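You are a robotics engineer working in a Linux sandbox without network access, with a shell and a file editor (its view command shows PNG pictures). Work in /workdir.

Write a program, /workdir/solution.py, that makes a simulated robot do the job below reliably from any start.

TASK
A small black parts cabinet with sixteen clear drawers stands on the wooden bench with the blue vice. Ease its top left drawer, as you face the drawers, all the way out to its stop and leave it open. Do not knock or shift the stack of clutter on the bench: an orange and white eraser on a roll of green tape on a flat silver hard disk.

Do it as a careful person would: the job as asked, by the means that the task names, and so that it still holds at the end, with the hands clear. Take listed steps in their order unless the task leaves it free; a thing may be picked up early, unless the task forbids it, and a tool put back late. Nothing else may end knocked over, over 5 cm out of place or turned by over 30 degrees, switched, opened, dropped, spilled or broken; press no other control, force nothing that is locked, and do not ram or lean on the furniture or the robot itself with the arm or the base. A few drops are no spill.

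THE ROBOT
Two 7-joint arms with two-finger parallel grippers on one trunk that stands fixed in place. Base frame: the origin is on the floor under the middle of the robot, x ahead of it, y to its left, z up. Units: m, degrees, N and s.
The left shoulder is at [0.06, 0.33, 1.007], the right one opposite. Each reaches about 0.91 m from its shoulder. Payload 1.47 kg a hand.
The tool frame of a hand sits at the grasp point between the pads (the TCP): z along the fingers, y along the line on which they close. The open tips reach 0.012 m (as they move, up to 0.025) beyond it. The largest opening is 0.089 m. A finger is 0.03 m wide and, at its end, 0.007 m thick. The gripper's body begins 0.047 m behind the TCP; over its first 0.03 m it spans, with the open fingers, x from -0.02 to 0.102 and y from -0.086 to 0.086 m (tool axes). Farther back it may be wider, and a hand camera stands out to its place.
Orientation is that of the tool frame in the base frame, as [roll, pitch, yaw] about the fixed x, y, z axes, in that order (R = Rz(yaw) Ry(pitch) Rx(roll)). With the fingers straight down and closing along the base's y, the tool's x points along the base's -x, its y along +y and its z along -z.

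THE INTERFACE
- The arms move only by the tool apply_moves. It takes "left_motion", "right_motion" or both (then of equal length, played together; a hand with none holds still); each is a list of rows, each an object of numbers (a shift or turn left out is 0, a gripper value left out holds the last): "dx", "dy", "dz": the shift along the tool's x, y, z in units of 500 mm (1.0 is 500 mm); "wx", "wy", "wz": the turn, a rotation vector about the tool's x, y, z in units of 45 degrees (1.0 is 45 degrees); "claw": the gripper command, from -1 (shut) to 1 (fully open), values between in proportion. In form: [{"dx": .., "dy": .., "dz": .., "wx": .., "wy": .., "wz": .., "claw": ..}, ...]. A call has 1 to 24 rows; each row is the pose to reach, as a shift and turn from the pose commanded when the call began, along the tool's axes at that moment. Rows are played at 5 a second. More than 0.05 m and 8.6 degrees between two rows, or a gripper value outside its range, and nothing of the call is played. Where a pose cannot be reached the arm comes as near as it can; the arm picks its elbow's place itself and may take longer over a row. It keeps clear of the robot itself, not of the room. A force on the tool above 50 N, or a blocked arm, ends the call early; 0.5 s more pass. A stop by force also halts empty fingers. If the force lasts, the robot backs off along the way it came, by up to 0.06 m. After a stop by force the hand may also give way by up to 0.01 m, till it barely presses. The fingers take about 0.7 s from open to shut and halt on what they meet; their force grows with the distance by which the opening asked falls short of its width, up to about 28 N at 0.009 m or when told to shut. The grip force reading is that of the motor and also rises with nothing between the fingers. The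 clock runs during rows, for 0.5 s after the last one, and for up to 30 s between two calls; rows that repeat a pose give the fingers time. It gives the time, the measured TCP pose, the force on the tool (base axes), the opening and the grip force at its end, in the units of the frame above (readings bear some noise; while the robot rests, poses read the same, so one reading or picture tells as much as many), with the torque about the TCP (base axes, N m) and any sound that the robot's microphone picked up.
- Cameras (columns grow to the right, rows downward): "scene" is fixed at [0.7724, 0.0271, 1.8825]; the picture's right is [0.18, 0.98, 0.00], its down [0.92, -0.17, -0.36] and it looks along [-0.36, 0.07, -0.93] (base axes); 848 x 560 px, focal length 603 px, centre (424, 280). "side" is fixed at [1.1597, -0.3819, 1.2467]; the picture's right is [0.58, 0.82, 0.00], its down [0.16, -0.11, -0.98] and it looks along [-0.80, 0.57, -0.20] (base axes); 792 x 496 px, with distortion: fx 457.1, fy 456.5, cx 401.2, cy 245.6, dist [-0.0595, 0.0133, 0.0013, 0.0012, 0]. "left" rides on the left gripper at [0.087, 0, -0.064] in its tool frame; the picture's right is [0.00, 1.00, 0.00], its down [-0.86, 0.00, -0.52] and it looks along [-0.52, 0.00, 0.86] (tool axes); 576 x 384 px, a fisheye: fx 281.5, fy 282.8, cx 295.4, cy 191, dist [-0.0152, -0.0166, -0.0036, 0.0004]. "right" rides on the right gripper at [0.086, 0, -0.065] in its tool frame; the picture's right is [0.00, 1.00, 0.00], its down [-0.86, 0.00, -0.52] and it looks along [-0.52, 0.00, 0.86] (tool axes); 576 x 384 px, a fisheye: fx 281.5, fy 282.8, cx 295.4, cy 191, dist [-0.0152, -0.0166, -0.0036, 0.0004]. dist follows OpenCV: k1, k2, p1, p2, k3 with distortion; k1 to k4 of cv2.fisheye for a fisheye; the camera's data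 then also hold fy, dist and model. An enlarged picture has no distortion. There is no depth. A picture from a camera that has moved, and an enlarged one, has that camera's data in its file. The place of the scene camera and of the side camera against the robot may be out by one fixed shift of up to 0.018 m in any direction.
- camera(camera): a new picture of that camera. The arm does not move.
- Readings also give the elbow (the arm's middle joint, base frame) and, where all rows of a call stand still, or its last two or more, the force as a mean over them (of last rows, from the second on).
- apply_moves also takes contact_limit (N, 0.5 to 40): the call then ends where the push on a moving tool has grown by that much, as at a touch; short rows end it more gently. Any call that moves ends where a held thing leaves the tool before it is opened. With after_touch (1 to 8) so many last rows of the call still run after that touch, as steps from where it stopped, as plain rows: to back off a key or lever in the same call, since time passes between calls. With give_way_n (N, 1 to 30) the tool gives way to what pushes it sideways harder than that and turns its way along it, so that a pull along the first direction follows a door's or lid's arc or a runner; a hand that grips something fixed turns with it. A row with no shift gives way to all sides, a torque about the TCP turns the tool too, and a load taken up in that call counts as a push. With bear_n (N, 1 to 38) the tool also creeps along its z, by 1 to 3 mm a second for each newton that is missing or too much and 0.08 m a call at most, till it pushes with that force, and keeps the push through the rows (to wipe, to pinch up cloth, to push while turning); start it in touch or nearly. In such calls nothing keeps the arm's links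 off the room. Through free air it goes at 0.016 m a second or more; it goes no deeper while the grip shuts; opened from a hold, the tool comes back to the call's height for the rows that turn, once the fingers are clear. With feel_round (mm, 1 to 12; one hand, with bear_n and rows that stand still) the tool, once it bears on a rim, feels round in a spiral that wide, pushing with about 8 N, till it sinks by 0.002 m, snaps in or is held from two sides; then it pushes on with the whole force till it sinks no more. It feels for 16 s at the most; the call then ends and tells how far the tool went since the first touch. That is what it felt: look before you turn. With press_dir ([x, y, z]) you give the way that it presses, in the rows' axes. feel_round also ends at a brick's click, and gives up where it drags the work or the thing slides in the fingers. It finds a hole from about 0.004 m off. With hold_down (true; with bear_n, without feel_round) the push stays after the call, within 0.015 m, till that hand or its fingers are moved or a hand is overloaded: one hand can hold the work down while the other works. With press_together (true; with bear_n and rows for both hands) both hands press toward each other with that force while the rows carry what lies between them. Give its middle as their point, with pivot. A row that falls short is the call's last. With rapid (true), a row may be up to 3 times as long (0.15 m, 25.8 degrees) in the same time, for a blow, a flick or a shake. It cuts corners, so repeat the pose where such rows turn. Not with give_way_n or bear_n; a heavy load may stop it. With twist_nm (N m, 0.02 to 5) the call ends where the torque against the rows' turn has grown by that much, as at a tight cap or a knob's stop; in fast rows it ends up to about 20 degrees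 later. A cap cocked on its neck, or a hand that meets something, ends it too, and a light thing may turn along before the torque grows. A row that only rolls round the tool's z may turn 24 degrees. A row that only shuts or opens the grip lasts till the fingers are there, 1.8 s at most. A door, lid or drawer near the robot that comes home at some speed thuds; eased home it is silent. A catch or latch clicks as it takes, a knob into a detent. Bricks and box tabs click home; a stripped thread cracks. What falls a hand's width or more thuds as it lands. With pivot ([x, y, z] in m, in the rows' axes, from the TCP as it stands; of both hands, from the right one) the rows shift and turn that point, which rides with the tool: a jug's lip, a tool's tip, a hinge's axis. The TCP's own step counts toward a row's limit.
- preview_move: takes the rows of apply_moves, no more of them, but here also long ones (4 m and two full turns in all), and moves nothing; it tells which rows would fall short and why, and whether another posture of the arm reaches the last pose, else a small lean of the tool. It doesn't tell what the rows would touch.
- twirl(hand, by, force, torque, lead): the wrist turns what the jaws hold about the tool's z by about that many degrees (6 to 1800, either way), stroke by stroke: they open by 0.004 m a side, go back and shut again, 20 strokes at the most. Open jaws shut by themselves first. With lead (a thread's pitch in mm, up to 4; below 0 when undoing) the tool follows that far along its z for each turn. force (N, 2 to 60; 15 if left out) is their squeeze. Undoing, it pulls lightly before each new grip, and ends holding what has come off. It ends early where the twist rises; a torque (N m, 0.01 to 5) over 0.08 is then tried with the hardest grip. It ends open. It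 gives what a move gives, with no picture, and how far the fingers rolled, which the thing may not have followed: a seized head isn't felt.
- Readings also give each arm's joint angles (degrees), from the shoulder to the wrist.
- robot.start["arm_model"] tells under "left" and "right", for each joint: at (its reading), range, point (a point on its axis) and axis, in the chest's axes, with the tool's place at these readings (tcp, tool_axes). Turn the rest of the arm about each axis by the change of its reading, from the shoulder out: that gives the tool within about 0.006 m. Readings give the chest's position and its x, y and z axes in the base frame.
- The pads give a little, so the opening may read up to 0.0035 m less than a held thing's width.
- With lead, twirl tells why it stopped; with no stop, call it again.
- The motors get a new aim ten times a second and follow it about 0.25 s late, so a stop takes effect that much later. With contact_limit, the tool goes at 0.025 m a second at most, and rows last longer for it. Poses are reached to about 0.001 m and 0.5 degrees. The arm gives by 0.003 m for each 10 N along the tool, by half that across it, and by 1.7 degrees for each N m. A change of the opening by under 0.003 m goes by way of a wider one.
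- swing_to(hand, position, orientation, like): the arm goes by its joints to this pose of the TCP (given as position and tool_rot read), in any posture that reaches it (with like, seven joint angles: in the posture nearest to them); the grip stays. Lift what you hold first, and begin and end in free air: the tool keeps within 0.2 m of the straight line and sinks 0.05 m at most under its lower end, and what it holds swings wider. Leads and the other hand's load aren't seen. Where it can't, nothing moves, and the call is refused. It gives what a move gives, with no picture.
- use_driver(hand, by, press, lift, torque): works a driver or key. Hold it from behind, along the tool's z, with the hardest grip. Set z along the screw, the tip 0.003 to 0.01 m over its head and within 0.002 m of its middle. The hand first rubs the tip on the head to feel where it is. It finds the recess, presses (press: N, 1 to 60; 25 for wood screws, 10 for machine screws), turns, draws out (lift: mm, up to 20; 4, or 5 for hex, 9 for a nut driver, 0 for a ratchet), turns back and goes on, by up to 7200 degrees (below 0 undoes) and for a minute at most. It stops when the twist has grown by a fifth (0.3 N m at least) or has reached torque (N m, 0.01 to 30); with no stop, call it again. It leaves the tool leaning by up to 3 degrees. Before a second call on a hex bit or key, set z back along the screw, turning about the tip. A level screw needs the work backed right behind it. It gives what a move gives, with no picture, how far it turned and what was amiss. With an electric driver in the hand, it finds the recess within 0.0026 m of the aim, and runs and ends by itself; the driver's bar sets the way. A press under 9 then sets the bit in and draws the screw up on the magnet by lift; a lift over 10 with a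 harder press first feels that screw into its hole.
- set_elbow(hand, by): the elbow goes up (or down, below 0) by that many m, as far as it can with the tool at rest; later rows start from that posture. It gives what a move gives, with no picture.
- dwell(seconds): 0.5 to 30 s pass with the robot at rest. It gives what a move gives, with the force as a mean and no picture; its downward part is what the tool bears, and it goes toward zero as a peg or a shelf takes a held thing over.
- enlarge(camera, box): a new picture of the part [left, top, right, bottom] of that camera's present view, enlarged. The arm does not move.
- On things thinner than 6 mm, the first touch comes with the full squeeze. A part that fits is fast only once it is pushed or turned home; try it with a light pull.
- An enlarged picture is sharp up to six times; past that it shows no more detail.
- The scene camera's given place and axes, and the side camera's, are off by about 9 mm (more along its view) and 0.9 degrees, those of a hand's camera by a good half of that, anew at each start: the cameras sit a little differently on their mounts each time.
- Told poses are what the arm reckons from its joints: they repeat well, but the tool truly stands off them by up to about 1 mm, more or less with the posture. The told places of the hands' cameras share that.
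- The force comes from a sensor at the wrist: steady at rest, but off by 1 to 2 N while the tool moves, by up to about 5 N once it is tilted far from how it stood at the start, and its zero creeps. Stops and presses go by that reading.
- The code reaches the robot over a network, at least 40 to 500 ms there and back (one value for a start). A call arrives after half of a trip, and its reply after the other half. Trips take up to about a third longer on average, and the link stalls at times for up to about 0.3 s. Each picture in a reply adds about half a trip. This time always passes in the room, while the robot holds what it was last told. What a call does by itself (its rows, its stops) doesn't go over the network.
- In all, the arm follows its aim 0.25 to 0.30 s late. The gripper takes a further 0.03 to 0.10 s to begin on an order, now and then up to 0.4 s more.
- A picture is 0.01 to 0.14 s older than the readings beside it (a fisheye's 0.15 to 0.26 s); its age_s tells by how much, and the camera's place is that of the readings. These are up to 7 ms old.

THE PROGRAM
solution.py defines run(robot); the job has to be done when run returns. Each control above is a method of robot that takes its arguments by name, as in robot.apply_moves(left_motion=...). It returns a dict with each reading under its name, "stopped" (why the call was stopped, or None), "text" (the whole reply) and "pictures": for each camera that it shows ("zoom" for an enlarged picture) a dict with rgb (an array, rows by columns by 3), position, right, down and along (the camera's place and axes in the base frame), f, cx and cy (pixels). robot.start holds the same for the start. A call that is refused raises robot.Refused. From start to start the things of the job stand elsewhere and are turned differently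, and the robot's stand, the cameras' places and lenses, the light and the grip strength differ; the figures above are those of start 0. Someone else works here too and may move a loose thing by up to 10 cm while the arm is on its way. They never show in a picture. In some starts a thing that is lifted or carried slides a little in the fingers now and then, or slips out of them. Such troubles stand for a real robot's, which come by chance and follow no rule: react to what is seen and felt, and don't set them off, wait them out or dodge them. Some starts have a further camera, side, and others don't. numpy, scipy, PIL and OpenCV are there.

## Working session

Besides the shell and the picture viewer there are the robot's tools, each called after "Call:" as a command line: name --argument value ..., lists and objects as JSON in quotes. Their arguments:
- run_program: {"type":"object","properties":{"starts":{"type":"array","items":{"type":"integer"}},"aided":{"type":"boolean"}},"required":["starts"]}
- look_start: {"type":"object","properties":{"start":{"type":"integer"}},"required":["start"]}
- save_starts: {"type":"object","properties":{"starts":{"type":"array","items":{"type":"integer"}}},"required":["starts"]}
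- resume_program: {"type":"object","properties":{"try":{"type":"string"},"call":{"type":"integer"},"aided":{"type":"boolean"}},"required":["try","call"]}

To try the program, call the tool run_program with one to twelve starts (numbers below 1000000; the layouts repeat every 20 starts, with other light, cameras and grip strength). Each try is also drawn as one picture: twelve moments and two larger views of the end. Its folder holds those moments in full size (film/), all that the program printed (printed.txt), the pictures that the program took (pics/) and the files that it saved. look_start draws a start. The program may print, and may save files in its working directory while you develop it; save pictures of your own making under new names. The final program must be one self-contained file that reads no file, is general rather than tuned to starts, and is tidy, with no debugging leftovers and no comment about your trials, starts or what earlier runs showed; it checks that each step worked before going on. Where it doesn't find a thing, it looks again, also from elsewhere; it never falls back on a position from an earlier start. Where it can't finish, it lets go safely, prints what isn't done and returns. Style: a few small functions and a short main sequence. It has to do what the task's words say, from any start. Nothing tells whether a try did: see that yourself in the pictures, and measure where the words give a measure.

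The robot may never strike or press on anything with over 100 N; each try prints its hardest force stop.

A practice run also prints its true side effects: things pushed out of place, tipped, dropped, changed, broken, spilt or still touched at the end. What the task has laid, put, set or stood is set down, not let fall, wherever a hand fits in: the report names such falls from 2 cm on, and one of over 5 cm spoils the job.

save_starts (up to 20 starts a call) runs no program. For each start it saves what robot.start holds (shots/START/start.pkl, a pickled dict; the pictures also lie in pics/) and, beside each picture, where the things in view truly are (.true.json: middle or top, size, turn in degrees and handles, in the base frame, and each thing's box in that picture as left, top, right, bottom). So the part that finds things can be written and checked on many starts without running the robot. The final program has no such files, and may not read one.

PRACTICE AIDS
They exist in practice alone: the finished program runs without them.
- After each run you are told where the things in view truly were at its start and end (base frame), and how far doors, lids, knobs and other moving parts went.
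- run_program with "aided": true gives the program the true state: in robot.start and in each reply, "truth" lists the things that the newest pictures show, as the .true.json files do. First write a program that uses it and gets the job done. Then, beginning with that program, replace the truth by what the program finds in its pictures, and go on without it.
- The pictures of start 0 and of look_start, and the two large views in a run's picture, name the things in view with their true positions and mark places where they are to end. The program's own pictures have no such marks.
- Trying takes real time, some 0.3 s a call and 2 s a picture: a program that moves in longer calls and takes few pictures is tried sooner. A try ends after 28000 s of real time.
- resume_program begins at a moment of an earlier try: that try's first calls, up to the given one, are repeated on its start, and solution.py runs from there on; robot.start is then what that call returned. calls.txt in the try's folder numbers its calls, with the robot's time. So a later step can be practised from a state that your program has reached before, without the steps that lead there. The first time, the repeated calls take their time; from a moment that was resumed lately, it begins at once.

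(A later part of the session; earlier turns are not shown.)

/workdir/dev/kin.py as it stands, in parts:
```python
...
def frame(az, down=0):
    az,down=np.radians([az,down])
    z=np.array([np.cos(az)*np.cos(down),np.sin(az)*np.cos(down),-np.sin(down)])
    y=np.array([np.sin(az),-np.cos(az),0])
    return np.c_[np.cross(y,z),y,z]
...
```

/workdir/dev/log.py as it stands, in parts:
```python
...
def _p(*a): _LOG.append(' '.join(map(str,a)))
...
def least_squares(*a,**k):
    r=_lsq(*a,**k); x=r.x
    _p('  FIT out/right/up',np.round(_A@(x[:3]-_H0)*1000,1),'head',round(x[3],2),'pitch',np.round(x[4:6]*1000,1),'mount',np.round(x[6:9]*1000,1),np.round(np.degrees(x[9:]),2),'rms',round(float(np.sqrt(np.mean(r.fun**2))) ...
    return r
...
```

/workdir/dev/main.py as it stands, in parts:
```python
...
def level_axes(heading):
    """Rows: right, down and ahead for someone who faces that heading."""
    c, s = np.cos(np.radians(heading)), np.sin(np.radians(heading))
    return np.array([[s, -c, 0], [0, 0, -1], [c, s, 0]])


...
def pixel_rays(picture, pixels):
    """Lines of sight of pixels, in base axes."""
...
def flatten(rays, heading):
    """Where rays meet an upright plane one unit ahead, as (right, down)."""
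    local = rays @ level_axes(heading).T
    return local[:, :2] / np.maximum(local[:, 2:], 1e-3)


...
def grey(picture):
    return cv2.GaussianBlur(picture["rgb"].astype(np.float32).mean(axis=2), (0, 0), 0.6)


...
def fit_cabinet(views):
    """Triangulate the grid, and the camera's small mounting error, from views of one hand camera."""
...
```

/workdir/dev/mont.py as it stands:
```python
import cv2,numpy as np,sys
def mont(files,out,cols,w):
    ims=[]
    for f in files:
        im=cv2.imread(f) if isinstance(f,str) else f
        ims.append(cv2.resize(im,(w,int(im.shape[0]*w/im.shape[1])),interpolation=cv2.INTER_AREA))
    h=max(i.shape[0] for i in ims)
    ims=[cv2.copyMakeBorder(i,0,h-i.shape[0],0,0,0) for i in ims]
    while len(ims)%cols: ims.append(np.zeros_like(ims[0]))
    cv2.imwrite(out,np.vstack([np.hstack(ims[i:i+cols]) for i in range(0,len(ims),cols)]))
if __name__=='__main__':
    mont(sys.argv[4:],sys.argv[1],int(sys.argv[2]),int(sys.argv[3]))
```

```bash
cd /workdir; for d in $(ls -d runs/* | tail -3); do echo $d; grep -E "FIT" $d/log.txt; tail -n +26 $d/log.txt | cut -c1-150; done
```

```text
runs/007_start3
  FIT out/right/up [-0.8 -5.   8.1] head 45.2 pitch [95.6 72.6] mount [ 0.3  0.  -0.1] [-0.12 -0.45  0.36] rms 0.22
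  FIT out/right/up [-13.2  -0.4  -3.9] head 44.74 pitch [96.4 73.2] mount [ 1.2 -1.8  1.6] [ 0.17 -0.19 -0.04] rms 0.32
43.4 apply l [217.3  -1.1  -3.9] [-0.5 -0.2  0.1] F [-1.5 -2.8 -2.1] 0.078 0.0 [ 51  26  12  86 -84 105 114]
51.5 apply l [34.6 -0.9 -3.2] [ 0.1 -0.2  0.1] F [-1.3 -2.8 -1.9] 0.078 0.1 [ 36  23   4  90 -89  84 113]
55.5 apply l [ 8.3 -0.3 -3.1] [ 0.1 -0.2  0.1] F [-0.4 -2.8 -2.3] 0.078 0.7 [ 34  24   3  90 -90  81 112] stopped in row 17 (left hand): the force on 
57.0 apply l [ 8.3 -0.4 -3.1] [ 0.1 -0.2  0.1] F [-0.4 -2.9 -1.9] 0.078 0.5 [ 34  24   3  90 -90  81 112] stopped in row 3 (left hand): the force on t
57.9 apply l [14.2 -1.1 -3.1] [ 0.1 -0.2  0.1] F [-1.2 -2.6 -1.9] 0.078 0.1 [ 34  23   4  90 -89  82 113]
60.3 apply l [14.3 -0.7 -3.2] [ 0.  -0.2  0.1] F [-1.4 -1.8 -2. ] 0.0556 26.0 [ 34  23   4  90 -89  82 113]
enlarge 1.86 times; it has an f, cx and cy of its own
66.1 apply l [62.2 -0.6 -3.5] [-0.1 -0.2  0.1] F [-1.3 -0.2 -2.1] 0.0556 26.0 [ 38  22   6  91 -88  87 113]
71.7 apply l [110.1  -0.5  -3.3] [-0.2 -0.1 -0. ] F [-1.6  0.6  0.9] 0.0556 26.3 [ 42  23   7  91 -86  93 114]
75.7 apply l [138.9  -0.7  -3.5] [-0.1 -0.1 -0.1] F [-1.8 -2.1 -1.3] 0.0556 26.6 [ 45  23   8  90 -86  96 114] stopped in row 17 (left hand): the forc
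77.0 apply l [139.   -0.7  -3.5] [-0.1 -0.1 -0.1] F [-1.6 -1.8 -1.7] 0.0556 26.4 [ 45  23   8  90 -85  96 114] stopped in row 3 (left hand): the force
79.2 apply l [139.2  -1.8  -4.4] [-0.1 -0.1 -0.1] F [-1.5 -2.6 -2. ] 0.0785 0.0 [ 45  23   8  91 -85  96 114]
81.6 apply l [216.7  -1.1  -4. ] [-0.1  0.2  0.3] F [-1.3 -2.3 -2.3] 0.0785 0.1 [ 52  26  11  86 -84 105 114]
82.8 dwell l [216.5  -1.   -4. ] [-0.1  0.2  0.3] F [-1.4 -2.6 -2.2] 0.0785 0.1 
runs/007_start4
  FIT out/right/up [-0.3 -4.5  6.5] head 44.58 pitch [95.5 72.7] mount [ 0.9  0.1 -0.1] [-0.06 -0.2  -0.18] rms 0.19
  FIT out/right/up [-12.2  -0.7  -5.3] head 44.68 pitch [96.2 73. ] mount [-0.6  0.1 -5.1] [-0.43 -0.18  0.2 ] rms 0.33
52.1 apply l [217.9  -2.2  -5.4] [-0.5 -0.2 -0.1] F [-0.8 -0.1  1.5] 0.0781 0.1 [ 48  26  16  87 -85 106 115]
60.4 apply l [35.6 -1.8 -5.2] [-0.4  0.   0.3] F [-0.8 -0.1  1.5] 0.0781 0.0 [ 33  23   8  91 -90  85 113]
64.8 apply l [ 9.8 -0.6 -5.2] [-0.3  0.   0.3] F [0.6 0.2 1.5] 0.0781 0.2 [ 32  24   7  90 -91  82 113] stopped in row 17 (left hand): the force on th
66.4 apply l [ 9.7 -0.5 -5.2] [-0.2  0.   0.2] F [0.6 0.3 1.3] 0.0781 0.1 [ 32  24   7  90 -91  82 113] stopped in row 3 (left hand): the force on the
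67.6 apply l [15.5 -1.5 -5. ] [-0.4  0.   0.2] F [-1.  -0.1  1.3] 0.0781 0.0 [ 32  23   7  91 -91  82 113]
70.2 apply l [15.9 -0.1 -5. ] [-0.6  0.   0.2] F [-0.8  3.4  1.7] 0.0557 26.5 [ 32  23   7  91 -91  82 113]
enlarge 1.86 times; it has an f, cx and cy of its own
74.8 apply l [42.1 -0.1 -4.9] [-0.7  0.1  0.2] F [-0.4  5.1  2.1] 0.0557 26.8 [ 34  23   8  92 -90  85 114] stopped in row 15 (left hand): the force o
77.4 apply l [53.2 -0.3 -4.8] [-0.5  0.1  0.2] F [-0.1  3.6  2.3] 0.0557 25.9 [ 35  23   8  92 -90  87 114] stopped in row 8 (left hand): the force on
79.2 apply l [58.8 -0.3 -5. ] [-0.5  0.1  0.2] F [-0.3  4.8  1.9] 0.0557 26.0 [ 36  22   8  92 -89  87 114] stopped in row 4 (left hand): the force on
81.2 apply l [63.1 -0.2 -4.8] [-0.6  0.1  0.2] F [-1.   2.3  2.1] 0.0557 26.4 [ 36  22   9  92 -89  88 114] stopped in row 5 (left hand): the force on
84.1 apply l [77.6  0.  -4.9] [-0.5  0.1  0.1] F [-1.   3.3  1.5] 0.0557 25.6 [ 37  22   9  92 -89  90 114] stopped in row 9 (left hand): the force on
86.2 apply l [84.9  0.  -5. ] [-0.6  0.1  0.1] F [-0.4  4.   2. ] 0.0557 26.4 [ 38  22  10  92 -88  90 114] stopped in row 6 (left hand): the force on
87.8 apply l [87.7 -0.1 -4.8] [-0.5  0.1  0.1] F [-1.2  0.4  1.4] 0.0557 26.7 [ 38  22  10  92 -88  91 114] stopped in row 3 (left hand): the force on
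90.0 apply l [94.9 -0.1 -4.9] [-0.5  0.1  0.1] F [-0.8  1.3  1.3] 0.0557 27.3 [ 38  22  10  92 -88  91 114] stopped in row 6 (left hand): the force on
91.6 apply l [95.6 -0.3 -4.9] [-0.5  0.1  0.1] F [-1.   0.7  1.6] 0.0557 26.3 [ 39  22  10  92 -88  92 114] stopped in row 3 (left hand): the force on
97.9 apply l [140.1  -0.3  -4.9] [-0.3  0.2  0.1] F [-1.3 -0.8  1.5] 0.0557 25.5 [ 42  23  11  91 -87  97 114] stopped in row 24 (left hand): the forc
99.6 apply l [140.3  -0.3  -4.9] [-0.3  0.1  0.1] F [-0.9  0.6  2.1] 0.0557 26.4 [ 42  23  11  91 -87  97 114] stopped in row 3 (left hand): the force
102.1 apply l [140.7  -1.6  -4.9] [-0.3  0.1  0.1] F [-0.8 -0.2  1.4] 0.0783 0.0 [ 42  23  12  91 -86  97 114]
104.8 apply l [217.9  -1.5  -5.4] [-0.5  0.1  0.1] F [-0.6 -0.2  1.6] 0.0783 0.2 [ 49  26  14  87 -85 106 114]
106.3 dwell l [217.5  -1.6  -5.5] [-0.4  0.2  0.1] F [-0.7 -0.2  1.5] 0.0783 0.0 
runs/007_start8
  FIT out/right/up [-28.4   1.6  -8.7] head 44.79 pitch [97.4 74.2] mount [ 1.4  0.2 -0.2] [-0.25 -0.25 -0.63] rms 0.34
  FIT out/right/up [-13.4  -1.7  -5. ] head 44.56 pitch [96.9 73.5] mount [3.7 3.1 2.4] [-0.24  0.1  -0.67] rms 0.52
54.1 apply l [216.7  -3.   -4.7] [-0.3  0.1  0.1] F [-0.8 -0.3 -2.5] 0.0781 0.0 [ 50  26  13  87 -84 106 114]
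62.5 apply l [35.1 -2.1 -5.4] [-0.4  0.2  0.1] F [-0.3 -0.1 -2.4] 0.0781 0.0 [ 35  22   6  92 -90  84 114]
66.9 apply l [ 9.5 -0.6 -6.1] [-0.3  0.2  0.1] F [ 0.6  0.1 -2.6] 0.0781 0.1 [ 33  24   5  90 -90  82 113] stopped in row 17 (left hand): the force on
68.7 apply l [ 9.5 -0.6 -6.1] [-0.2  0.2  0.1] F [ 0.5  0.8 -2.5] 0.0781 0.0 [ 33  24   5  90 -90  82 113] stopped in row 4 (left hand): the force on 
70.0 apply l [14.8 -2.2 -5.9] [-0.4  0.2  0.1] F [-0.4 -0.7 -2.4] 0.0781 0.0 [ 33  23   5  91 -90  82 113]
72.7 apply l [15.6 -0.1 -5.9] [-0.6 -0.1 -0.3] F [-0.9  2.9 -2.5] 0.0555 26.6 [ 33  23   5  91 -90  82 114]
enlarge 1.86 times; it has an f, cx and cy of its own
76.7 apply l [33.  -0.1 -6. ] [-0.7 -0.1 -0.3] F [-1.2  1.8 -2.7] 0.0555 26.4 [ 35  23   6  91 -90  84 114] stopped in row 10 (left hand): the force o
78.3 apply l [34.5  0.  -5.9] [-0.7 -0.1 -0.3] F [-0.2  5.6 -2.1] 0.0555 26.2 [ 35  22   6  92 -90  84 114] stopped in row 3 (left hand): the force on
81.7 apply l [52.5 -0.3 -5.8] [-0.7 -0.1 -0.3] F [-0.2  5.6 -2. ] 0.0555 26.6 [ 36  22   6  92 -89  86 114] stopped in row 11 (left hand): the force o
83.8 apply l [60.3 -0.2 -5.8] [-0.8 -0.2 -0.3] F [-0.6  1.8 -1.9] 0.0555 26.6 [ 37  22   7  92 -89  87 114] stopped in row 6 (left hand): the force on
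85.4 apply l [61.6 -0.2 -5.8] [-0.7 -0.1 -0.3] F [-0.6  5.2 -2.1] 0.0555 26.0 [ 37  22   7  92 -89  87 114] stopped in row 3 (left hand): the force on
87.0 apply l [63.8 -0.1 -5.8] [-0.7 -0.1 -0.3] F [-0.2  5.3 -1.9] 0.0555 26.5 [ 37  22   7  92 -89  87 114] stopped in row 3 (left hand): the force on
88.7 apply l [66.2 -0.3 -5.7] [-0.7 -0.1 -0.3] F [ 0.1  5.9 -1.7] 0.0555 26.3 [ 37  22   7  92 -88  87 114] stopped in row 3 (left hand): the force on
90.4 apply l [67.3 -0.3 -5.8] [-0.8 -0.1 -0.3] F [-1.3  5.1 -2.1] 0.0555 26.5 [ 38  22   7  92 -88  87 114] stopped in row 3 (left hand): the force on
92.0 apply l [67.8 -0.2 -5.7] [-0.7 -0.1 -0.3] F [-0.6  2.8 -2.2] 0.0555 26.5 [ 38  22   7  92 -88  88 114] stopped in row 2 (left hand): the force on
97.8 apply l [116.7  -0.1  -6. ] [-0.8  0.  -0.3] F [-0.3 10.  -0.3] 0.0555 26.9 [ 42  22   9  92 -87  93 115]
102.0 apply l [140.2  -0.2  -5.9] [-0.8  0.  -0.3] F [-0.5  6.7 -2.1] 0.0555 26.9 [ 44  23  10  91 -86  96 115] stopped in row 16 (left hand): the for
103.8 apply l [140.2  -0.2  -5.7] [-0.7 -0.3 -0.2] F [-0.3  7.1 -2.1] 0.0555 26.1 [ 44  23  10  91 -86  96 115] stopped in row 3 (left hand): the forc
106.9 apply l [140.3  -0.7  -5.7] [-0.8 -0.3 -0.2] F [-0.6 -0.5 -2.2] 0.0775 0.1 [ 44  23  10  91 -86  96 115]
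109.6 apply l [216.7  -4.8  -5.2] [-0.2  0.   0.2] F [-0.8 -0.4 -2.2] 0.0775 0.1 [ 50  26  12  87 -84 105 114]
111.1 dwell l [216.4  -4.8  -5.2] [-0.2  0.   0.2] F [-0.6 -0.6 -2.1] 0.0775 0.0 
```

```bash
cd /workdir; cat > dev/t3.py <<'E'
import sys,pickle,glob; sys.path.insert(0,'dev')
from main import *
from mont import mont
ims=[]
for d in sys.argv[1:]:
    P=pickle.load(open(d+'/out.pkl','rb'))
    L=[p for c,p in P if c=='left']
    cab=fit_cabinet([v for v in map(see_grid,L[:4]) if v])
    shut,now=L[-2],L[-1]
    a,b=np.log(grey(shut)+5),np.log(grey(now)+5)
    ch=b-a; ch-=np.median(ch[a>np.log(30)])
    h,w=a.shape
    rays=pixel_rays(now,np.indices((h,w))[::-1].reshape(2,-1).T)
    sl=flatten(rays,cab.heading)
    cam=level_axes(cab.heading)@(now['position']-cab.front)
    half=0.45*cab.pitch
    t=np.sort([(s*half-cam[:2])/sl for s in(-1,1)],axis=0)
    enter,leave=t[0].max(axis=1),t[1].min(axis=1)
    need=np.where((enter<leave)&(leave>0),-cam[2]-leave,9).reshape(h,w)
    print(d,' '.join(f"{int(e*1000)}:{np.mean(ch[(need>e)&(need<e+.005)]):.2f}" for e in np.arange(.06,.16,.005)))
    v=cv2.applyColorMap(np.uint8(np.clip(ch*200+128,0,255)),cv2.COLORMAP_JET)
    for e in(.1,.125):
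        cv2.drawContours(v,cv2.findContours(np.uint8(need<e),0,1)[0],-1,(0,0,0),1)
    z=glob.glob(d+'/pics/*zoom.png')
    ims+=[cv2.imread(z[0])[60:444] if z else v,shut['rgb'][...,::-1],now['rgb'][...,::-1],v]
mont(ims,'dev/m.png',4,480)
E
python3 dev/t3.py runs/007*
```

```text
runs/007_start3 60:0.24 65:0.21 70:0.21 75:0.19 80:0.27 85:0.27 90:0.20 95:0.22 100:0.24 105:0.45 110:0.40 115:0.19 120:0.15 125:0.10 130:0.01 135:-0.02 140:-0.01 145:0.01 150:0.02 155:0.03
runs/007_start4 60:0.23 65:0.23 70:0.21 75:0.30 80:0.24 85:0.21 90:0.21 95:0.28 100:0.50 105:0.45 110:0.24 115:0.20 120:0.08 125:0.02 130:-0.01 135:-0.01 140:0.00 145:0.02 150:0.03 155:-0.08
runs/007_start8 60:0.46 65:0.49 70:0.45 75:0.42 80:0.32 85:0.23 90:0.23 95:0.24 100:0.51 105:0.42 110:0.28 115:0.12 120:-0.01 125:-0.02 130:-0.02 135:0.00 140:-0.00 145:-0.01 150:-0.03 155:0.03
```

View /workdir/dev/m.png

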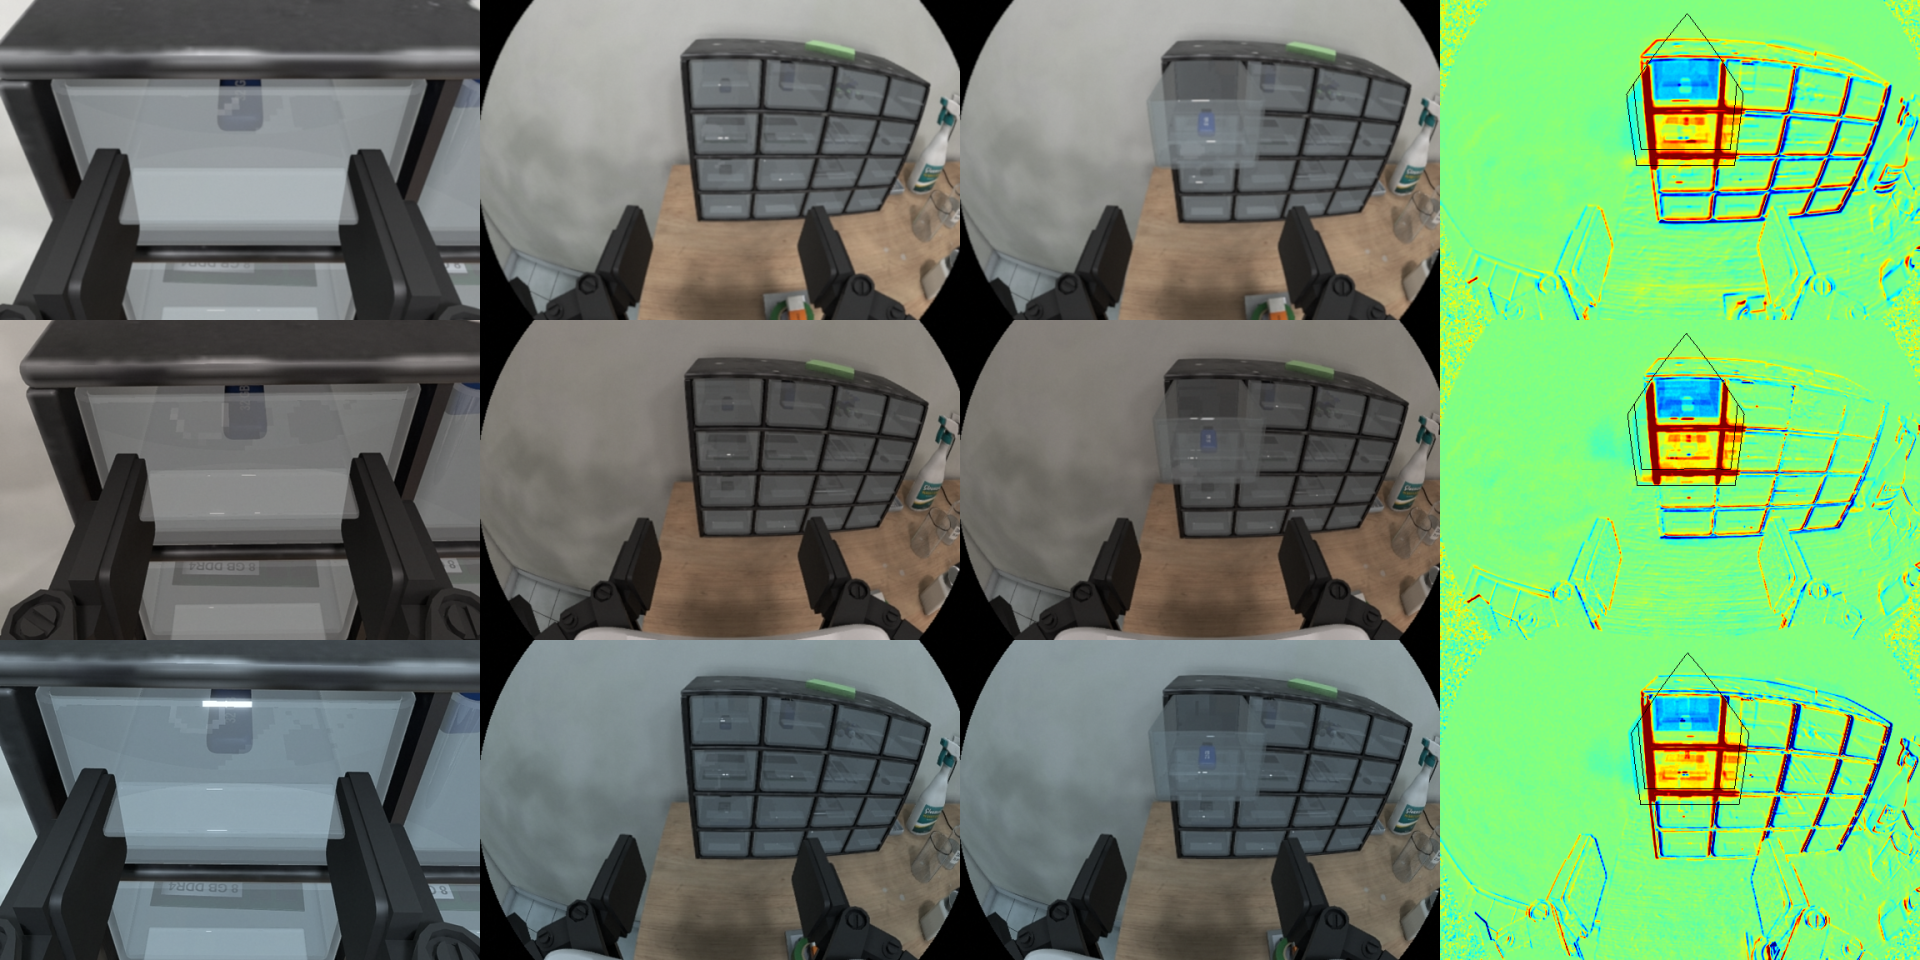

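```bash
cd /workdir; cat > dev/main.py <<'E'
"""Ease the top left drawer of the sixteen-drawer parts cabinet out to its stop.

The hand cameras find the grid of light drawer fronts in the black frame. The nearer hand touches
the top left front, pinches the pull tab on it by both ends and draws until it feels the stop.
The hands stay level with the top row or higher, well above the clutter on the bench.
"""
from collections import namedtuple
from itertools import combinations

import cv2
import numpy as np
from scipy.ndimage import map_coordinates
from scipy.optimize import least_squares
from scipy.spatial.transform import Rotation

GRID = 4                # drawers in a row and in a column
TAB_RISE = 0.005        # m, height of a pull tab over the middle of its drawer front
MAX_TRAVEL = 0.17       # m, more than the cabinet is deep
STANDOFF = 0.23         # m, from the cabinet, clear of the open drawer
FULL_OPENING = 0.089    # m
REACH_OPENING = 0.078   # m, the tips pass the tab's ends and land on the drawer front
PINCH_OPENING = 0.046   # m, narrower than the tab
TIP_LENGTH = 0.018      # m, from the TCP to the tips at REACH_OPENING
TIP_GAP = 0.006         # m, room for the tips, which advance as they close
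TILT = 5                # degrees that the fingers point down
TOUCH_FORCE = 5         # N
NUDGE = 0.004           # m, the arm's own give turns this into a few newtons at a stop
ATTEMPTS = 4

View = namedtuple("View", "position axes heading cells rays")
Cabinet = namedtuple("Cabinet", "front heading pitch")  # front: middle of the top left drawer front


class StepFailed(Exception):
    """A step did not have the result that the next one needs."""


# Geometry

def unit(vectors):
    return vectors / np.linalg.norm(vectors, axis=-1, keepdims=True)


def bearing(vector):
    return np.degrees(np.arctan2(vector[1], vector[0]))


def level_axes(heading):
    """Rows: right, down and ahead for someone who faces that heading."""
    c, s = np.cos(np.radians(heading)), np.sin(np.radians(heading))
    return np.array([[s, -c, 0], [0, 0, -1], [c, s, 0]])


def facing(heading, roll=0):
    """Tool orientation with the fingers along the heading and the camera on top."""
    right, down, ahead = level_axes(heading)
    level = Rotation.from_matrix(np.c_[-down, right, ahead])
    return level * Rotation.from_euler("YZ", [-TILT, roll], degrees=True)


def before_tab(cabinet, distance, right=0.0, up=0.0):
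    """The point that far out from the shut drawer's front, on the line of its tab or beside it."""
    return cabinet.front + np.array([right, -up - TAB_RISE, -distance]) @ level_axes(cabinet.heading)


# Moving

class Hand:
    """One arm and its latest readings."""

    def __init__(self, robot, side):
        self.robot, self.side, self.state = robot, side, robot.start
        self.inward = 1 if side == "right" else -1
        self.shoulder = np.add(robot.start["chest position"], robot.start["arm_model"][side]["point"][0])

    def read(self, name):
        return np.array(self.state[f"{self.side}_{name}"])

    def play(self, rows, **options):
        self.state = self.robot.apply_moves(**{f"{self.side}_motion": rows}, **options)

    def rows(self, offset, rotation=None, step=0.02):
        """Rows for a straight move by an offset in base axes, turning to the rotation if one is given."""
        to_tool = Rotation.from_euler("xyz", self.read("tool_rot"), degrees=True).inv()
        turn = np.zeros(3) if rotation is None else (to_tool * rotation).as_rotvec(degrees=True)
        count = int(np.clip(np.ceil(max(np.linalg.norm(offset) / step, np.linalg.norm(turn) / 6)), 1, 24))
        whole = np.r_[to_tool.apply(offset) / 0.5, turn / 45]
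        return [dict(zip(("dx", "dy", "dz", "wx", "wy", "wz"), (whole * (i + 1) / count).tolist()))
                for i in range(count)]

    def creep(self, offset, **options):
        self.play(self.rows(offset, step=0.002), **options)

    def move(self, position, rotation, **options):
        """Move straight to a pose and tell whether the tool got there."""
        self.play(self.rows(position - self.read("position"), rotation), **options)
        return np.linalg.norm(position - self.read("position")) < 0.004

    def reaches(self, position, rotation):
        rows = self.rows(position - self.read("position"), rotation)
        return "fall short" not in self.robot.preview_move(**{f"{self.side}_motion": rows})["text"]

    def swing(self, position, heading):
        """Go through free air to a level pose with a high elbow and wrist; tell whether that can be done."""
        reach = bearing(position - self.shoulder)
        bend = 1 if self.inward * (heading - reach) > -5 else -1
        try:
            self.state = self.robot.swing_to(
                hand=self.side, position=position.tolist(),
                orientation=facing(heading).as_euler("xyz", degrees=True).tolist(),
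                like=[float(self.inward * reach), 0, 0, 110, 130 * bend, 50, -130 * bend])
        except self.robot.Refused:
            return False
        if self.state["stopped"]:
            raise StepFailed(f"the {self.side} arm was stopped on its way")
        return True

    def look_out(self, turn, gaze):
        """Hold the camera high, with the arm and the hand turned by these angles toward the other arm."""
        place = self.shoulder + np.array([0, -0.28, 0.42]) @ level_axes(self.inward * turn)
        return self.swing(place, self.inward * gaze)

    def feel(self, direction, distance, free_force):
        """Creep along a direction; tell whether something holds the tool fast within that distance.

        The tool yields to sideways loads. At a stop it stays bearing on it by NUDGE.
        """
        goal = self.read("position") + distance * direction
        for _ in range(40):
            remaining = (goal - self.read("position")) @ direction
            if remaining < 0.002:
                break
            load = self.read("wrist_force") - free_force
            sideways = load - (load @ direction) * direction
            if np.linalg.norm(sideways) > 1.5:
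                self.creep(np.clip(0.0003 * sideways, -0.003, 0.003))
            self.creep(min(remaining, 0.048) * direction, contact_limit=TOUCH_FORCE)
            if self.state["stopped"] and self.held_fast(direction, free_force):
                return True
        return False

    def held_fast(self, direction, free_force):
        """Nudge on: at a true stop the tool stays where it is and the force against it grows."""
        before = self.read("position")
        self.creep(NUDGE * direction)
        advance = (self.read("position") - before) @ direction
        return advance < NUDGE / 4 and (free_force - self.read("wrist_force")) @ direction > 2

    def grip(self, opening):
        self.play([{"claw": 2 * opening / FULL_OPENING - 1}] * 5)

    def holds_tab(self):
        return PINCH_OPENING + 0.003 < self.read("gripper_width") < REACH_OPENING - 0.008

    def picture(self):
        self.state = self.robot.dwell(seconds=0.5)
        return self.robot.camera(camera=self.side)["pictures"][self.side]


# Seeing

def camera_axes(picture):
    return np.array([picture["right"], picture["down"], picture["along"]])


def lens(picture):
    """The OpenCV module, camera matrix and distortion for a picture."""
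    matrix = np.array([[picture["f"], 0, picture["cx"]],
                       [0, picture.get("fy", picture["f"]), picture["cy"]], [0, 0, 1]])
    module = cv2.fisheye if picture.get("model") == "fisheye" else cv2
    return module, matrix, np.array(picture.get("dist", np.zeros(4)), float)


def pixel_rays(picture, pixels):
    """Lines of sight of pixels, in base axes."""
    module, matrix, distortion = lens(picture)
    flat = module.undistortPoints(np.array(pixels, float).reshape(-1, 1, 2), matrix, distortion)[:, 0]
    return np.c_[flat, np.ones(len(flat))] @ camera_axes(picture)


def grey(picture):
    return cv2.GaussianBlur(picture["rgb"].astype(np.float32).mean(axis=2), (0, 0), 0.6)


def brightness_at(picture, points):
    """The picture's grey values where points of the base frame appear in it."""
    module, matrix, distortion = lens(picture)
    local = (points.reshape(-1, 1, 3) - picture["position"]) @ camera_axes(picture).T
    pixels = module.projectPoints(local, np.zeros(3), np.zeros(3), matrix, distortion)[0][:, 0]
    return map_coordinates(grey(picture), pixels.T[::-1], order=1, mode="nearest").reshape(points.shape[:-1])


def flatten(rays, heading):
    """Where rays meet an upright plane one unit ahead, as (right, down)."""
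    local = rays @ level_axes(heading).T
    return local[:, :2] / np.maximum(local[:, 2:], 1e-3)


def centroid(outline):
    moments = cv2.moments(outline.astype(np.float32))
    return np.array([moments["m10"], moments["m01"]]) / max(moments["m00"], 1e-12)


def light_patches(picture):
    """Middle, size and outline of each four-cornered patch with a dark border, at many grey levels."""
    image = cv2.resize(grey(picture), None, fx=2, fy=2, interpolation=cv2.INTER_CUBIC)
    for level in np.geomspace(12, 220, 60):
        for outline in cv2.findContours(np.uint8(image > level), cv2.RETR_LIST, cv2.CHAIN_APPROX_SIMPLE)[0]:
            area = -cv2.contourArea(outline, oriented=True)
            if 250 < area < image.size / 16:
                hull = cv2.convexHull(outline)
                corners = cv2.approxPolyDP(hull, 0.04 * cv2.arcLength(hull, True), True)
                if len(corners) == 4 and area > 0.9 * cv2.contourArea(hull):
                    pixels = hull[:, 0] / 2 - 0.25
                    yield centroid(pixels), np.sqrt(area) / 2, pixels


def light_panes(picture):
    """One outline for each light patch, those that last through the most grey levels first."""
    groups = []
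    for middle, size, outline in light_patches(picture):
        for first_middle, first_size, outlines in groups:
            if np.linalg.norm(middle - first_middle) < 0.2 * size and size > 0.75 * first_size:
                outlines.append(outline)
                break
        else:
            groups.append((middle, size, [outline]))
    lasting = sorted((outlines for _, _, outlines in groups), key=len, reverse=True)
    return [outlines[len(outlines) // 2] for outlines in lasting[:50]]


def best_lattice(spots):
    """Of the even lattices with two spots as opposite corners, the one that the most spots sit on.

    Gives its score, its occupied cells (column, row) and the numbers of the spots on them.
    """
    cells = np.indices((GRID, GRID)).reshape(2, -1).T
    one, other = (spots[i] for i in np.triu_indices(len(spots), 1))
    pitch = np.abs(one - other) / (GRID - 1) + 1e-9
    places = (spots - np.minimum(one, other)[:, None]) / pitch[:, None]
    misses = np.linalg.norm(places[:, None] - cells[:, None], axis=3)
    fits = np.maximum(1 - (misses.min(axis=2) / 0.15) ** 2, 0)
    best = fits.sum(axis=1).argmax()
    occupied = fits[best] > 0
    return fits[best].sum(), cells[occupied], misses[best].argmin(axis=1)[occupied]


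def see_grid(picture):
    """The lines of sight to the drawer fronts in a picture, or None."""
    panes = light_panes(picture)
    if len(panes) <= GRID * (GRID - 1):
        return None
    middles = pixel_rays(picture, [centroid(pane) for pane in panes])
    matches = [(*best_lattice(flatten(middles, heading)), heading)
               for heading in bearing(picture["along"]) + np.arange(-80, 81, 2)]
    score, cells, used, heading = max(matches, key=lambda match: match[0])
    if score <= GRID * (GRID - 1):
        return None
    spots = [centroid(flatten(pixel_rays(picture, panes[i]), heading)) for i in used]
    rays = np.c_[spots, np.ones(len(spots))] @ level_axes(heading)
    return View(picture["position"], camera_axes(picture), heading, cells, unit(rays))


def fit_cabinet(views):
    """Triangulate the grid, and the hand camera's small mounting error; None if the views disagree."""
    def misses(x):
        front, heading, pitch, mount_shift, mount_turn = x[:3], x[3], x[4:6], x[6:9], x[9:]
        parts = [mount_shift / 0.004, mount_turn / 0.007]
        for view in views:
            middles = front + (view.cells * pitch) @ level_axes(heading)[:2]
            rays = view.rays + np.cross(mount_turn @ view.axes, view.rays)
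            parts.append((unit(middles - view.position - mount_shift @ view.axes) - rays).ravel() / 0.003)
        return np.concatenate(parts)

    guess = np.r_[views[0].position + 0.5 * views[0].rays[0], views[0].heading, 0.1, 0.1, np.zeros(6)]
    fit = least_squares(misses, guess, loss="soft_l1", x_scale="jac")
    cabinet = Cabinet(fit.x[:3], fit.x[3], fit.x[4:6])
    drawer_sized = np.all((0.05 < cabinet.pitch) & (cabinet.pitch < 0.15))
    return cabinet if drawer_sized and np.sqrt(np.mean(fit.fun ** 2)) < 1.5 else None


def locate(pictures, needed):
    """Take pictures until that many of them agree on the cabinet; None if they run out."""
    views = []
    for view in filter(None, map(see_grid, pictures)):
        for earlier in combinations(views, needed - 1):
            cabinet = fit_cabinet([*earlier, view])
            if cabinet:
                return cabinet
        views.append(view)
    return None


def far_pictures(hand):
    for turn, gaze in ((30, 35), (10, 30), (-10, 20), (10, 70), (-10, 60), (10, -20), (-20, -30)):
        if hand.look_out(turn, gaze):
            yield hand.picture()


def near_pictures(hand, cabinet):
    """Pictures from before the drawer; rolling the hand shows how its camera is mounted."""
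    for right, up, turn, roll in ((0, 0.08, -20, 0), (0.07, 0.03, -20, -35), (-0.06, 0.03, -25, 35),
                                  (0, 0.01, -10, 0), (0.05, 0.06, -25, 30), (-0.04, 0.05, -20, -30),
                                  (0.04, 0.01, -15, 0)):
        hand.move(before_tab(cabinet, STANDOFF, right, up), facing(cabinet.heading + turn, roll))
        yield hand.picture()


def seen_travel(cabinet, shut, now):
    """How far the drawer stands out: so far its clear floor veils the black bars behind it."""
    right, down, ahead = level_axes(cabinet.heading)
    travels = np.arange(0.01, MAX_TRAVEL, 0.002)
    lower_edge = (cabinet.front + 0.45 * cabinet.pitch[1] * down
                  + np.outer(np.linspace(-0.5, 0.5, 150), cabinet.pitch[0] * right))
    edges = lower_edge - travels[:, None, None] * ahead
    before, after = (brightness_at(p, edges).min(axis=1) / np.median(grey(p)) for p in (shut, now))
    return travels[np.cumsum(np.where(after > 1.35 * before, 1, -0.5)).argmax()]


# The job

def find_cabinet(hands):
    for hand in hands:
        cabinet = locate(far_pictures(hand), 2)
        if cabinet:
            return cabinet
    raise StepFailed("the cabinet was not found")


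def bring_hand(hands, cabinet):
    """Set the nearest hand that reaches the drawer before it, with the other one out of its way."""
    hands = sorted(hands, key=lambda hand: np.linalg.norm(cabinet.front - hand.shoulder))
    for hand, other in (hands, hands[::-1]):
        other.look_out(-20, 0)
        if (hand.swing(before_tab(cabinet, STANDOFF, up=0.08), cabinet.heading - 20)
                and hand.reaches(before_tab(cabinet, TIP_LENGTH), facing(cabinet.heading))):
            return hand
    raise StepFailed("neither hand reaches the drawer")


def stand_off(hand, cabinet):
    """Open the fingers, go straight to a place clear of the drawer and give a picture from there."""
    hand.grip(REACH_OPENING)
    hand.move(before_tab(cabinet, STANDOFF), facing(cabinet.heading))
    return hand.picture()


def touch_front(hand, cabinet, free_force):
    """Bring the tips onto the drawer front on both sides of the tab; this eases an open drawer home."""
    ahead = level_axes(cabinet.heading)[2]
    near = before_tab(cabinet, TIP_LENGTH + 0.03)
    if not any(hand.move(near, facing(cabinet.heading), contact_limit=TOUCH_FORCE) for _ in range(4)):
        raise StepFailed("the way to the drawer is blocked")
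    if not hand.feel(ahead, 0.045, free_force):
        raise StepFailed("the drawer front was not felt")
    if (cabinet.front - hand.read("position")) @ ahead > TIP_LENGTH + 0.012:
        raise StepFailed("the fingers met something before the drawer front")


def pinch_tab(hand, cabinet):
    hand.creep(-(NUDGE + TIP_GAP) * level_axes(cabinet.heading)[2])
    hand.grip(PINCH_OPENING)
    if not hand.holds_tab():
        raise StepFailed("the fingers missed the pull tab")


def draw_out(hand, cabinet, free_force):
    """Pull slowly to the stop and give the distance. A drawer like this runs farther than it is wide."""
    out, start, travel = -level_axes(cabinet.heading)[2], hand.read("position"), 0.0
    for _ in range(3):
        at_stop = hand.feel(out, MAX_TRAVEL - travel, free_force)
        travel = (hand.read("position") - start) @ out
        if not hand.holds_tab():
            raise StepFailed("the pull tab slipped out of the fingers")
        if at_stop and travel > cabinet.pitch[0]:
            return travel
    raise StepFailed(f"the drawer ran {travel:.3f} m without coming to its stop")


def open_drawer(hand, cabinet):
    """Draw the drawer to its stop, let go and see that it stayed there; after a mishap, look and try again."""
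    shut = stand_off(hand, cabinet)
    for _ in range(ATTEMPTS):
        free_force = hand.read("wrist_force")
        try:
            touch_front(hand, cabinet, free_force)
            pinch_tab(hand, cabinet)
            travel = draw_out(hand, cabinet, free_force)
            if seen_travel(cabinet, shut, stand_off(hand, cabinet)) < travel - 0.02:
                raise StepFailed("the drawer is not seen to stand out as far as it was drawn")
            return travel
        except (StepFailed, hand.robot.Refused) as trouble:
            print(f"Attempt given up: {trouble}.")
            stand_off(hand, cabinet)
            cabinet = locate(near_pictures(hand, cabinet), 4) or cabinet
            stand_off(hand, cabinet)
    raise StepFailed("no attempt brought it there")


def run(robot):
    hands = [Hand(robot, "right"), Hand(robot, "left")]
    try:
        roughly = find_cabinet(hands)
        hand = bring_hand(hands, roughly)
        cabinet = locate(near_pictures(hand, roughly), 4)
        if not cabinet:
            raise StepFailed("the drawers could not be measured from nearby")
        travel = open_drawer(hand, cabinet)
        print(f"The top left drawer stands open at its stop, {travel:.3f} m out.")
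    except (StepFailed, robot.Refused) as trouble:
        print(f"Not done: the top left drawer is not open to its stop, as {trouble}.")
E
cat >> dev/log.py <<'E'
_st=seen_travel
def seen_travel(*a):
    v=_st(*a); _p('  SEEN',round(v,3)); return v
E
cat > dev/t4.py <<'E'
import sys,pickle,glob; sys.path.insert(0,'dev')
from main import *
for d in sys.argv[1:]:
    P=pickle.load(open(d+'/out.pkl','rb'))
    L=[p for c,p in P if c=='left']
    cabinet=locate(L,4)
    right, down, ahead = level_axes(cabinet.heading)
    travels = np.arange(0.01, MAX_TRAVEL, 0.006)
    for w in (.5,.42):
        lower_edge = (cabinet.front + 0.45 * cabinet.pitch[1] * down + np.outer(np.linspace(-w, w, 150), cabinet.pitch[0] * right))
        edges = lower_edge - travels[:, None, None] * ahead
        b,a=(brightness_at(p, edges).min(axis=1) / np.median(grey(p)) for p in L[-2:])
        print(w,' '.join(f'{x:.1f}' for x in a/b))
    print(d,seen_travel(cabinet,L[-2],L[-1]),seen_travel(cabinet,L[-2],L[-2]))
E
python3 dev/t4.py runs/005* runs/007*; cat dev/main.py dev/log.py > solution.py
```

```text
0.5 0.9 1.1 1.2 1.2 1.0 0.8 0.9 1.2 1.1 0.9 0.9 1.2 0.9 0.9 1.0 1.2 0.9 1.1 1.2 0.8 0.9 1.2 1.1 1.0 0.8 1.0 1.0
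0.42 1.0 1.5 1.8 1.2 0.9 0.8 0.9 1.3 1.1 0.9 0.8 1.3 1.0 0.9 1.0 1.2 0.9 1.2 1.4 0.9 0.9 1.3 1.1 1.0 0.8 1.0 1.0
runs/005_start2 0.01 0.01
0.5 2.8 2.9 3.3 4.3 4.6 4.3 3.9 4.4 4.2 4.8 4.7 4.4 4.4 4.5 4.0 3.8 4.0 2.1 2.9 3.4 2.1 1.0 1.0 1.0 1.0 1.0 1.1
0.42 2.5 2.0 2.3 2.6 3.8 4.2 4.0 4.2 4.5 5.0 4.8 4.3 4.7 4.7 4.3 3.7 4.1 2.9 3.7 3.4 2.0 0.9 1.0 1.0 1.0 1.0 1.1
runs/007_start3 0.13 0.01
0.5 3.3 3.8 5.3 5.4 5.6 5.6 6.0 4.5 5.4 5.4 6.5 5.6 5.3 5.2 6.7 5.1 2.6 4.9 3.7 1.5 1.0 0.8 0.9 1.0 0.9 0.9 0.9
0.42 2.5 3.1 5.6 5.2 5.1 5.7 6.1 4.5 5.2 5.6 6.4 5.7 5.5 5.6 5.9 5.2 3.3 6.1 3.6 1.6 1.0 0.8 0.9 1.1 0.9 0.8 0.8
runs/007_start4 0.124 0.01
0.5 6.4 7.7 6.0 5.4 6.1 6.9 7.3 6.3 6.8 6.9 7.3 5.0 5.2 5.3 6.3 4.9 1.7 4.6 3.7 0.9 0.9 1.1 0.9 0.9 0.9 0.9 1.1
0.42 3.6 7.1 6.6 5.3 6.2 6.9 8.4 6.3 6.8 6.6 8.2 5.1 5.7 5.8 5.9 5.7 3.5 4.8 3.4 0.9 0.9 1.1 0.9 0.9 0.9 0.9 1.1
runs/007_start8 0.12 0.01
```

```bash
cd /workdir; sed -i 's/after > 1.35 \* before/after > 1.6 * before/' dev/main.py; cat dev/main.py dev/log.py > solution.py
```

```text
(no output)
```

Call:
run_program --starts '[4,8]'

```text
start 4: the program ran to its end; ended at 100 s after 44 calls; force stops 0; side effects: none; picture: runs/008_start4/film.png
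truly, at the start (base frame, m): top left parts cabinet drawer middle [0.756, 0.212, 1.128], slid to 0.0 (shut 0.0, open 0.125); laptop hard disk middle [0.728, -0.149, 0.883], turned 45.0 degrees; insulating tape middle [0.728, -0.148, 0.896], turned 45.0 degrees; eraser middle [0.731, -0.151, 0.912], turned 45.0 degrees; vice jaw middle [0.392, -0.145, 0.95], slid to -0.0 (shut 0.0, open 0.08); vice screw bar middle [0.339, -0.198, 0.926], turned to -0.0 degrees (shut 0.0, open 200.0)
truly, at the end (base frame, m): top left parts cabinet drawer middle [0.668, 0.124, 1.128], slid to 0.1248 (shut 0.0, open 0.125); laptop hard disk middle [0.728, -0.149, 0.883], turned 45.0 degrees; insulating tape middle [0.728, -0.148, 0.896], turned 45.0 degrees; eraser middle [0.731, -0.151, 0.912], turned 45.0 degrees; usb stick middle [0.669, 0.125, 1.115], turned 45.0 degrees; vice jaw middle [0.392, -0.145, 0.95], slid to -0.0 (shut 0.0, open 0.08); memory module middle [0.733, 0.189, 1.039], turned 133.0 degrees; memory module middle [0.801, 0.12, 1.039], turned 134.0 degrees; second left parts cabinet drawer middle [0.756, 0.212, 1.055], slid to 0.0 (shut 0.0, open 0.125); top second parts cabinet drawer middle [0.825, 0.144, 1.128], slid to 0.0 (shut 0.0, open 0.125); block battery middle [0.826, 0.145, 1.135], turned 49.0 degrees; spare wireless card middle [0.74, 0.196, 0.966], turned 135.0 degrees; second second parts cabinet drawer middle [0.825, 0.144, 1.055], slid to 0.0 (shut 0.0, open 0.125); third left parts cabinet drawer middle [0.756, 0.212, 0.982], slid to 0.0 (shut 0.0, open 0.125); memory module middle [0.775, 0.231, 1.039], turned 132.0 degrees; aa battery middle [0.873, 0.091, 1.118], turned 45.0 degrees
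truly, parts that move: top left parts cabinet drawer slides from 0 (shut) to 125 (open) mm: 0 at the start, 0 to 124.8 on the way, 124.8 at the end; vice jaw slides from 0 (shut) to 80 (open) mm: -0 at the start, -0 to -0 on the way, -0 at the end; vice screw bar turns from 0 (shut) to 200 (open) degrees: -0 at the start, -0 to -0 on the way, -0 at the end; top second parts cabinet drawer slides from 0 (shut) to 125 (open) mm: 0 at the start, 0 to 0 on the way, 0 at the end; second left parts cabinet drawer slides from 0 (shut) to 125 (open) mm: 0 at the start, 0 to 0 on the way, 0 at the end; second second parts cabinet drawer slides from 0 (shut) to 125 (open) mm: 0 at the start, 0 to 0 on the way, 0 at the end; top third parts cabinet drawer slides from 0 (shut) to 125 (open) mm: 0 at the start, 0 to 0 on the way, 0 at the end; third left parts cabinet drawer slides from 0 (shut) to 125 (open) mm: 0 at the start, 0 to 0 on the way, 0 at the end
The top left drawer stands open at its stop, 0.125 m out.

start 8: the program ran to its end; ended at 105 s after 45 calls; force stops 0; side effects: none; picture: runs/008_start8/film.png
truly, at the start (base frame, m): top left parts cabinet drawer middle [0.756, 0.212, 1.128], slid to 0.0 (shut 0.0, open 0.125); laptop hard disk middle [0.652, -0.072, 0.883], turned 45.0 degrees; insulating tape middle [0.651, -0.072, 0.896], turned 45.0 degrees; eraser middle [0.655, -0.075, 0.912], turned 45.0 degrees; vice jaw middle [0.392, -0.145, 0.95], slid to -0.0 (shut 0.0, open 0.08); vice screw bar middle [0.339, -0.198, 0.926], turned to -0.0 degrees (shut 0.0, open 200.0); usb stick middle [0.757, 0.213, 1.115], turned 45.0 degrees
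truly, at the end (base frame, m): top left parts cabinet drawer middle [0.668, 0.124, 1.128], slid to 0.1248 (shut 0.0, open 0.125); laptop hard disk middle [0.652, -0.072, 0.883], turned 45.0 degrees; insulating tape middle [0.651, -0.072, 0.896], turned 45.0 degrees; eraser middle [0.655, -0.075, 0.912], turned 45.0 degrees; usb stick middle [0.669, 0.125, 1.115], turned 45.0 degrees; vice jaw middle [0.392, -0.145, 0.95], slid to -0.0 (shut 0.0, open 0.08); memory module middle [0.733, 0.189, 1.039], turned 133.0 degrees; memory module middle [0.801, 0.12, 1.039], turned 134.0 degrees; second left parts cabinet drawer middle [0.756, 0.212, 1.055], slid to 0.0 (shut 0.0, open 0.125); top second parts cabinet drawer middle [0.825, 0.144, 1.128], slid to 0.0 (shut 0.0, open 0.125); block battery middle [0.826, 0.145, 1.135], turned 49.0 degrees; spare wireless card middle [0.74, 0.196, 0.966], turned 135.0 degrees; second second parts cabinet drawer middle [0.825, 0.144, 1.055], slid to 0.0 (shut 0.0, open 0.125); third left parts cabinet drawer middle [0.756, 0.212, 0.982], slid to 0.0 (shut 0.0, open 0.125); memory module middle [0.775, 0.231, 1.039], turned 132.0 degrees; aa battery middle [0.873, 0.091, 1.118], turned 45.0 degrees
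truly, parts that move: top left parts cabinet drawer slides from 0 (shut) to 125 (open) mm: 0 at the start, 0 to 124.8 on the way, 124.8 at the end; vice jaw slides from 0 (shut) to 80 (open) mm: -0 at the start, -0 to -0 on the way, -0 at the end; vice screw bar turns from 0 (shut) to 200 (open) degrees: -0 at the start, -0 to -0 on the way, -0 at the end; top second parts cabinet drawer slides from 0 (shut) to 125 (open) mm: 0 at the start, 0 to 0 on the way, 0 at the end; second left parts cabinet drawer slides from 0 (shut) to 125 (open) mm: 0 at the start, 0 to 0 on the way, 0 at the end; second second parts cabinet drawer slides from 0 (shut) to 125 (open) mm: 0 at the start, 0 to 0 on the way, 0 at the end; top third parts cabinet drawer slides from 0 (shut) to 125 (open) mm: 0 at the start, 0 to 0 on the way, 0 at the end; third left parts cabinet drawer slides from 0 (shut) to 125 (open) mm: 0 at the start, 0 to 0 on the way, 0 at the end
The top left drawer stands open at its stop, 0.123 m out.
```

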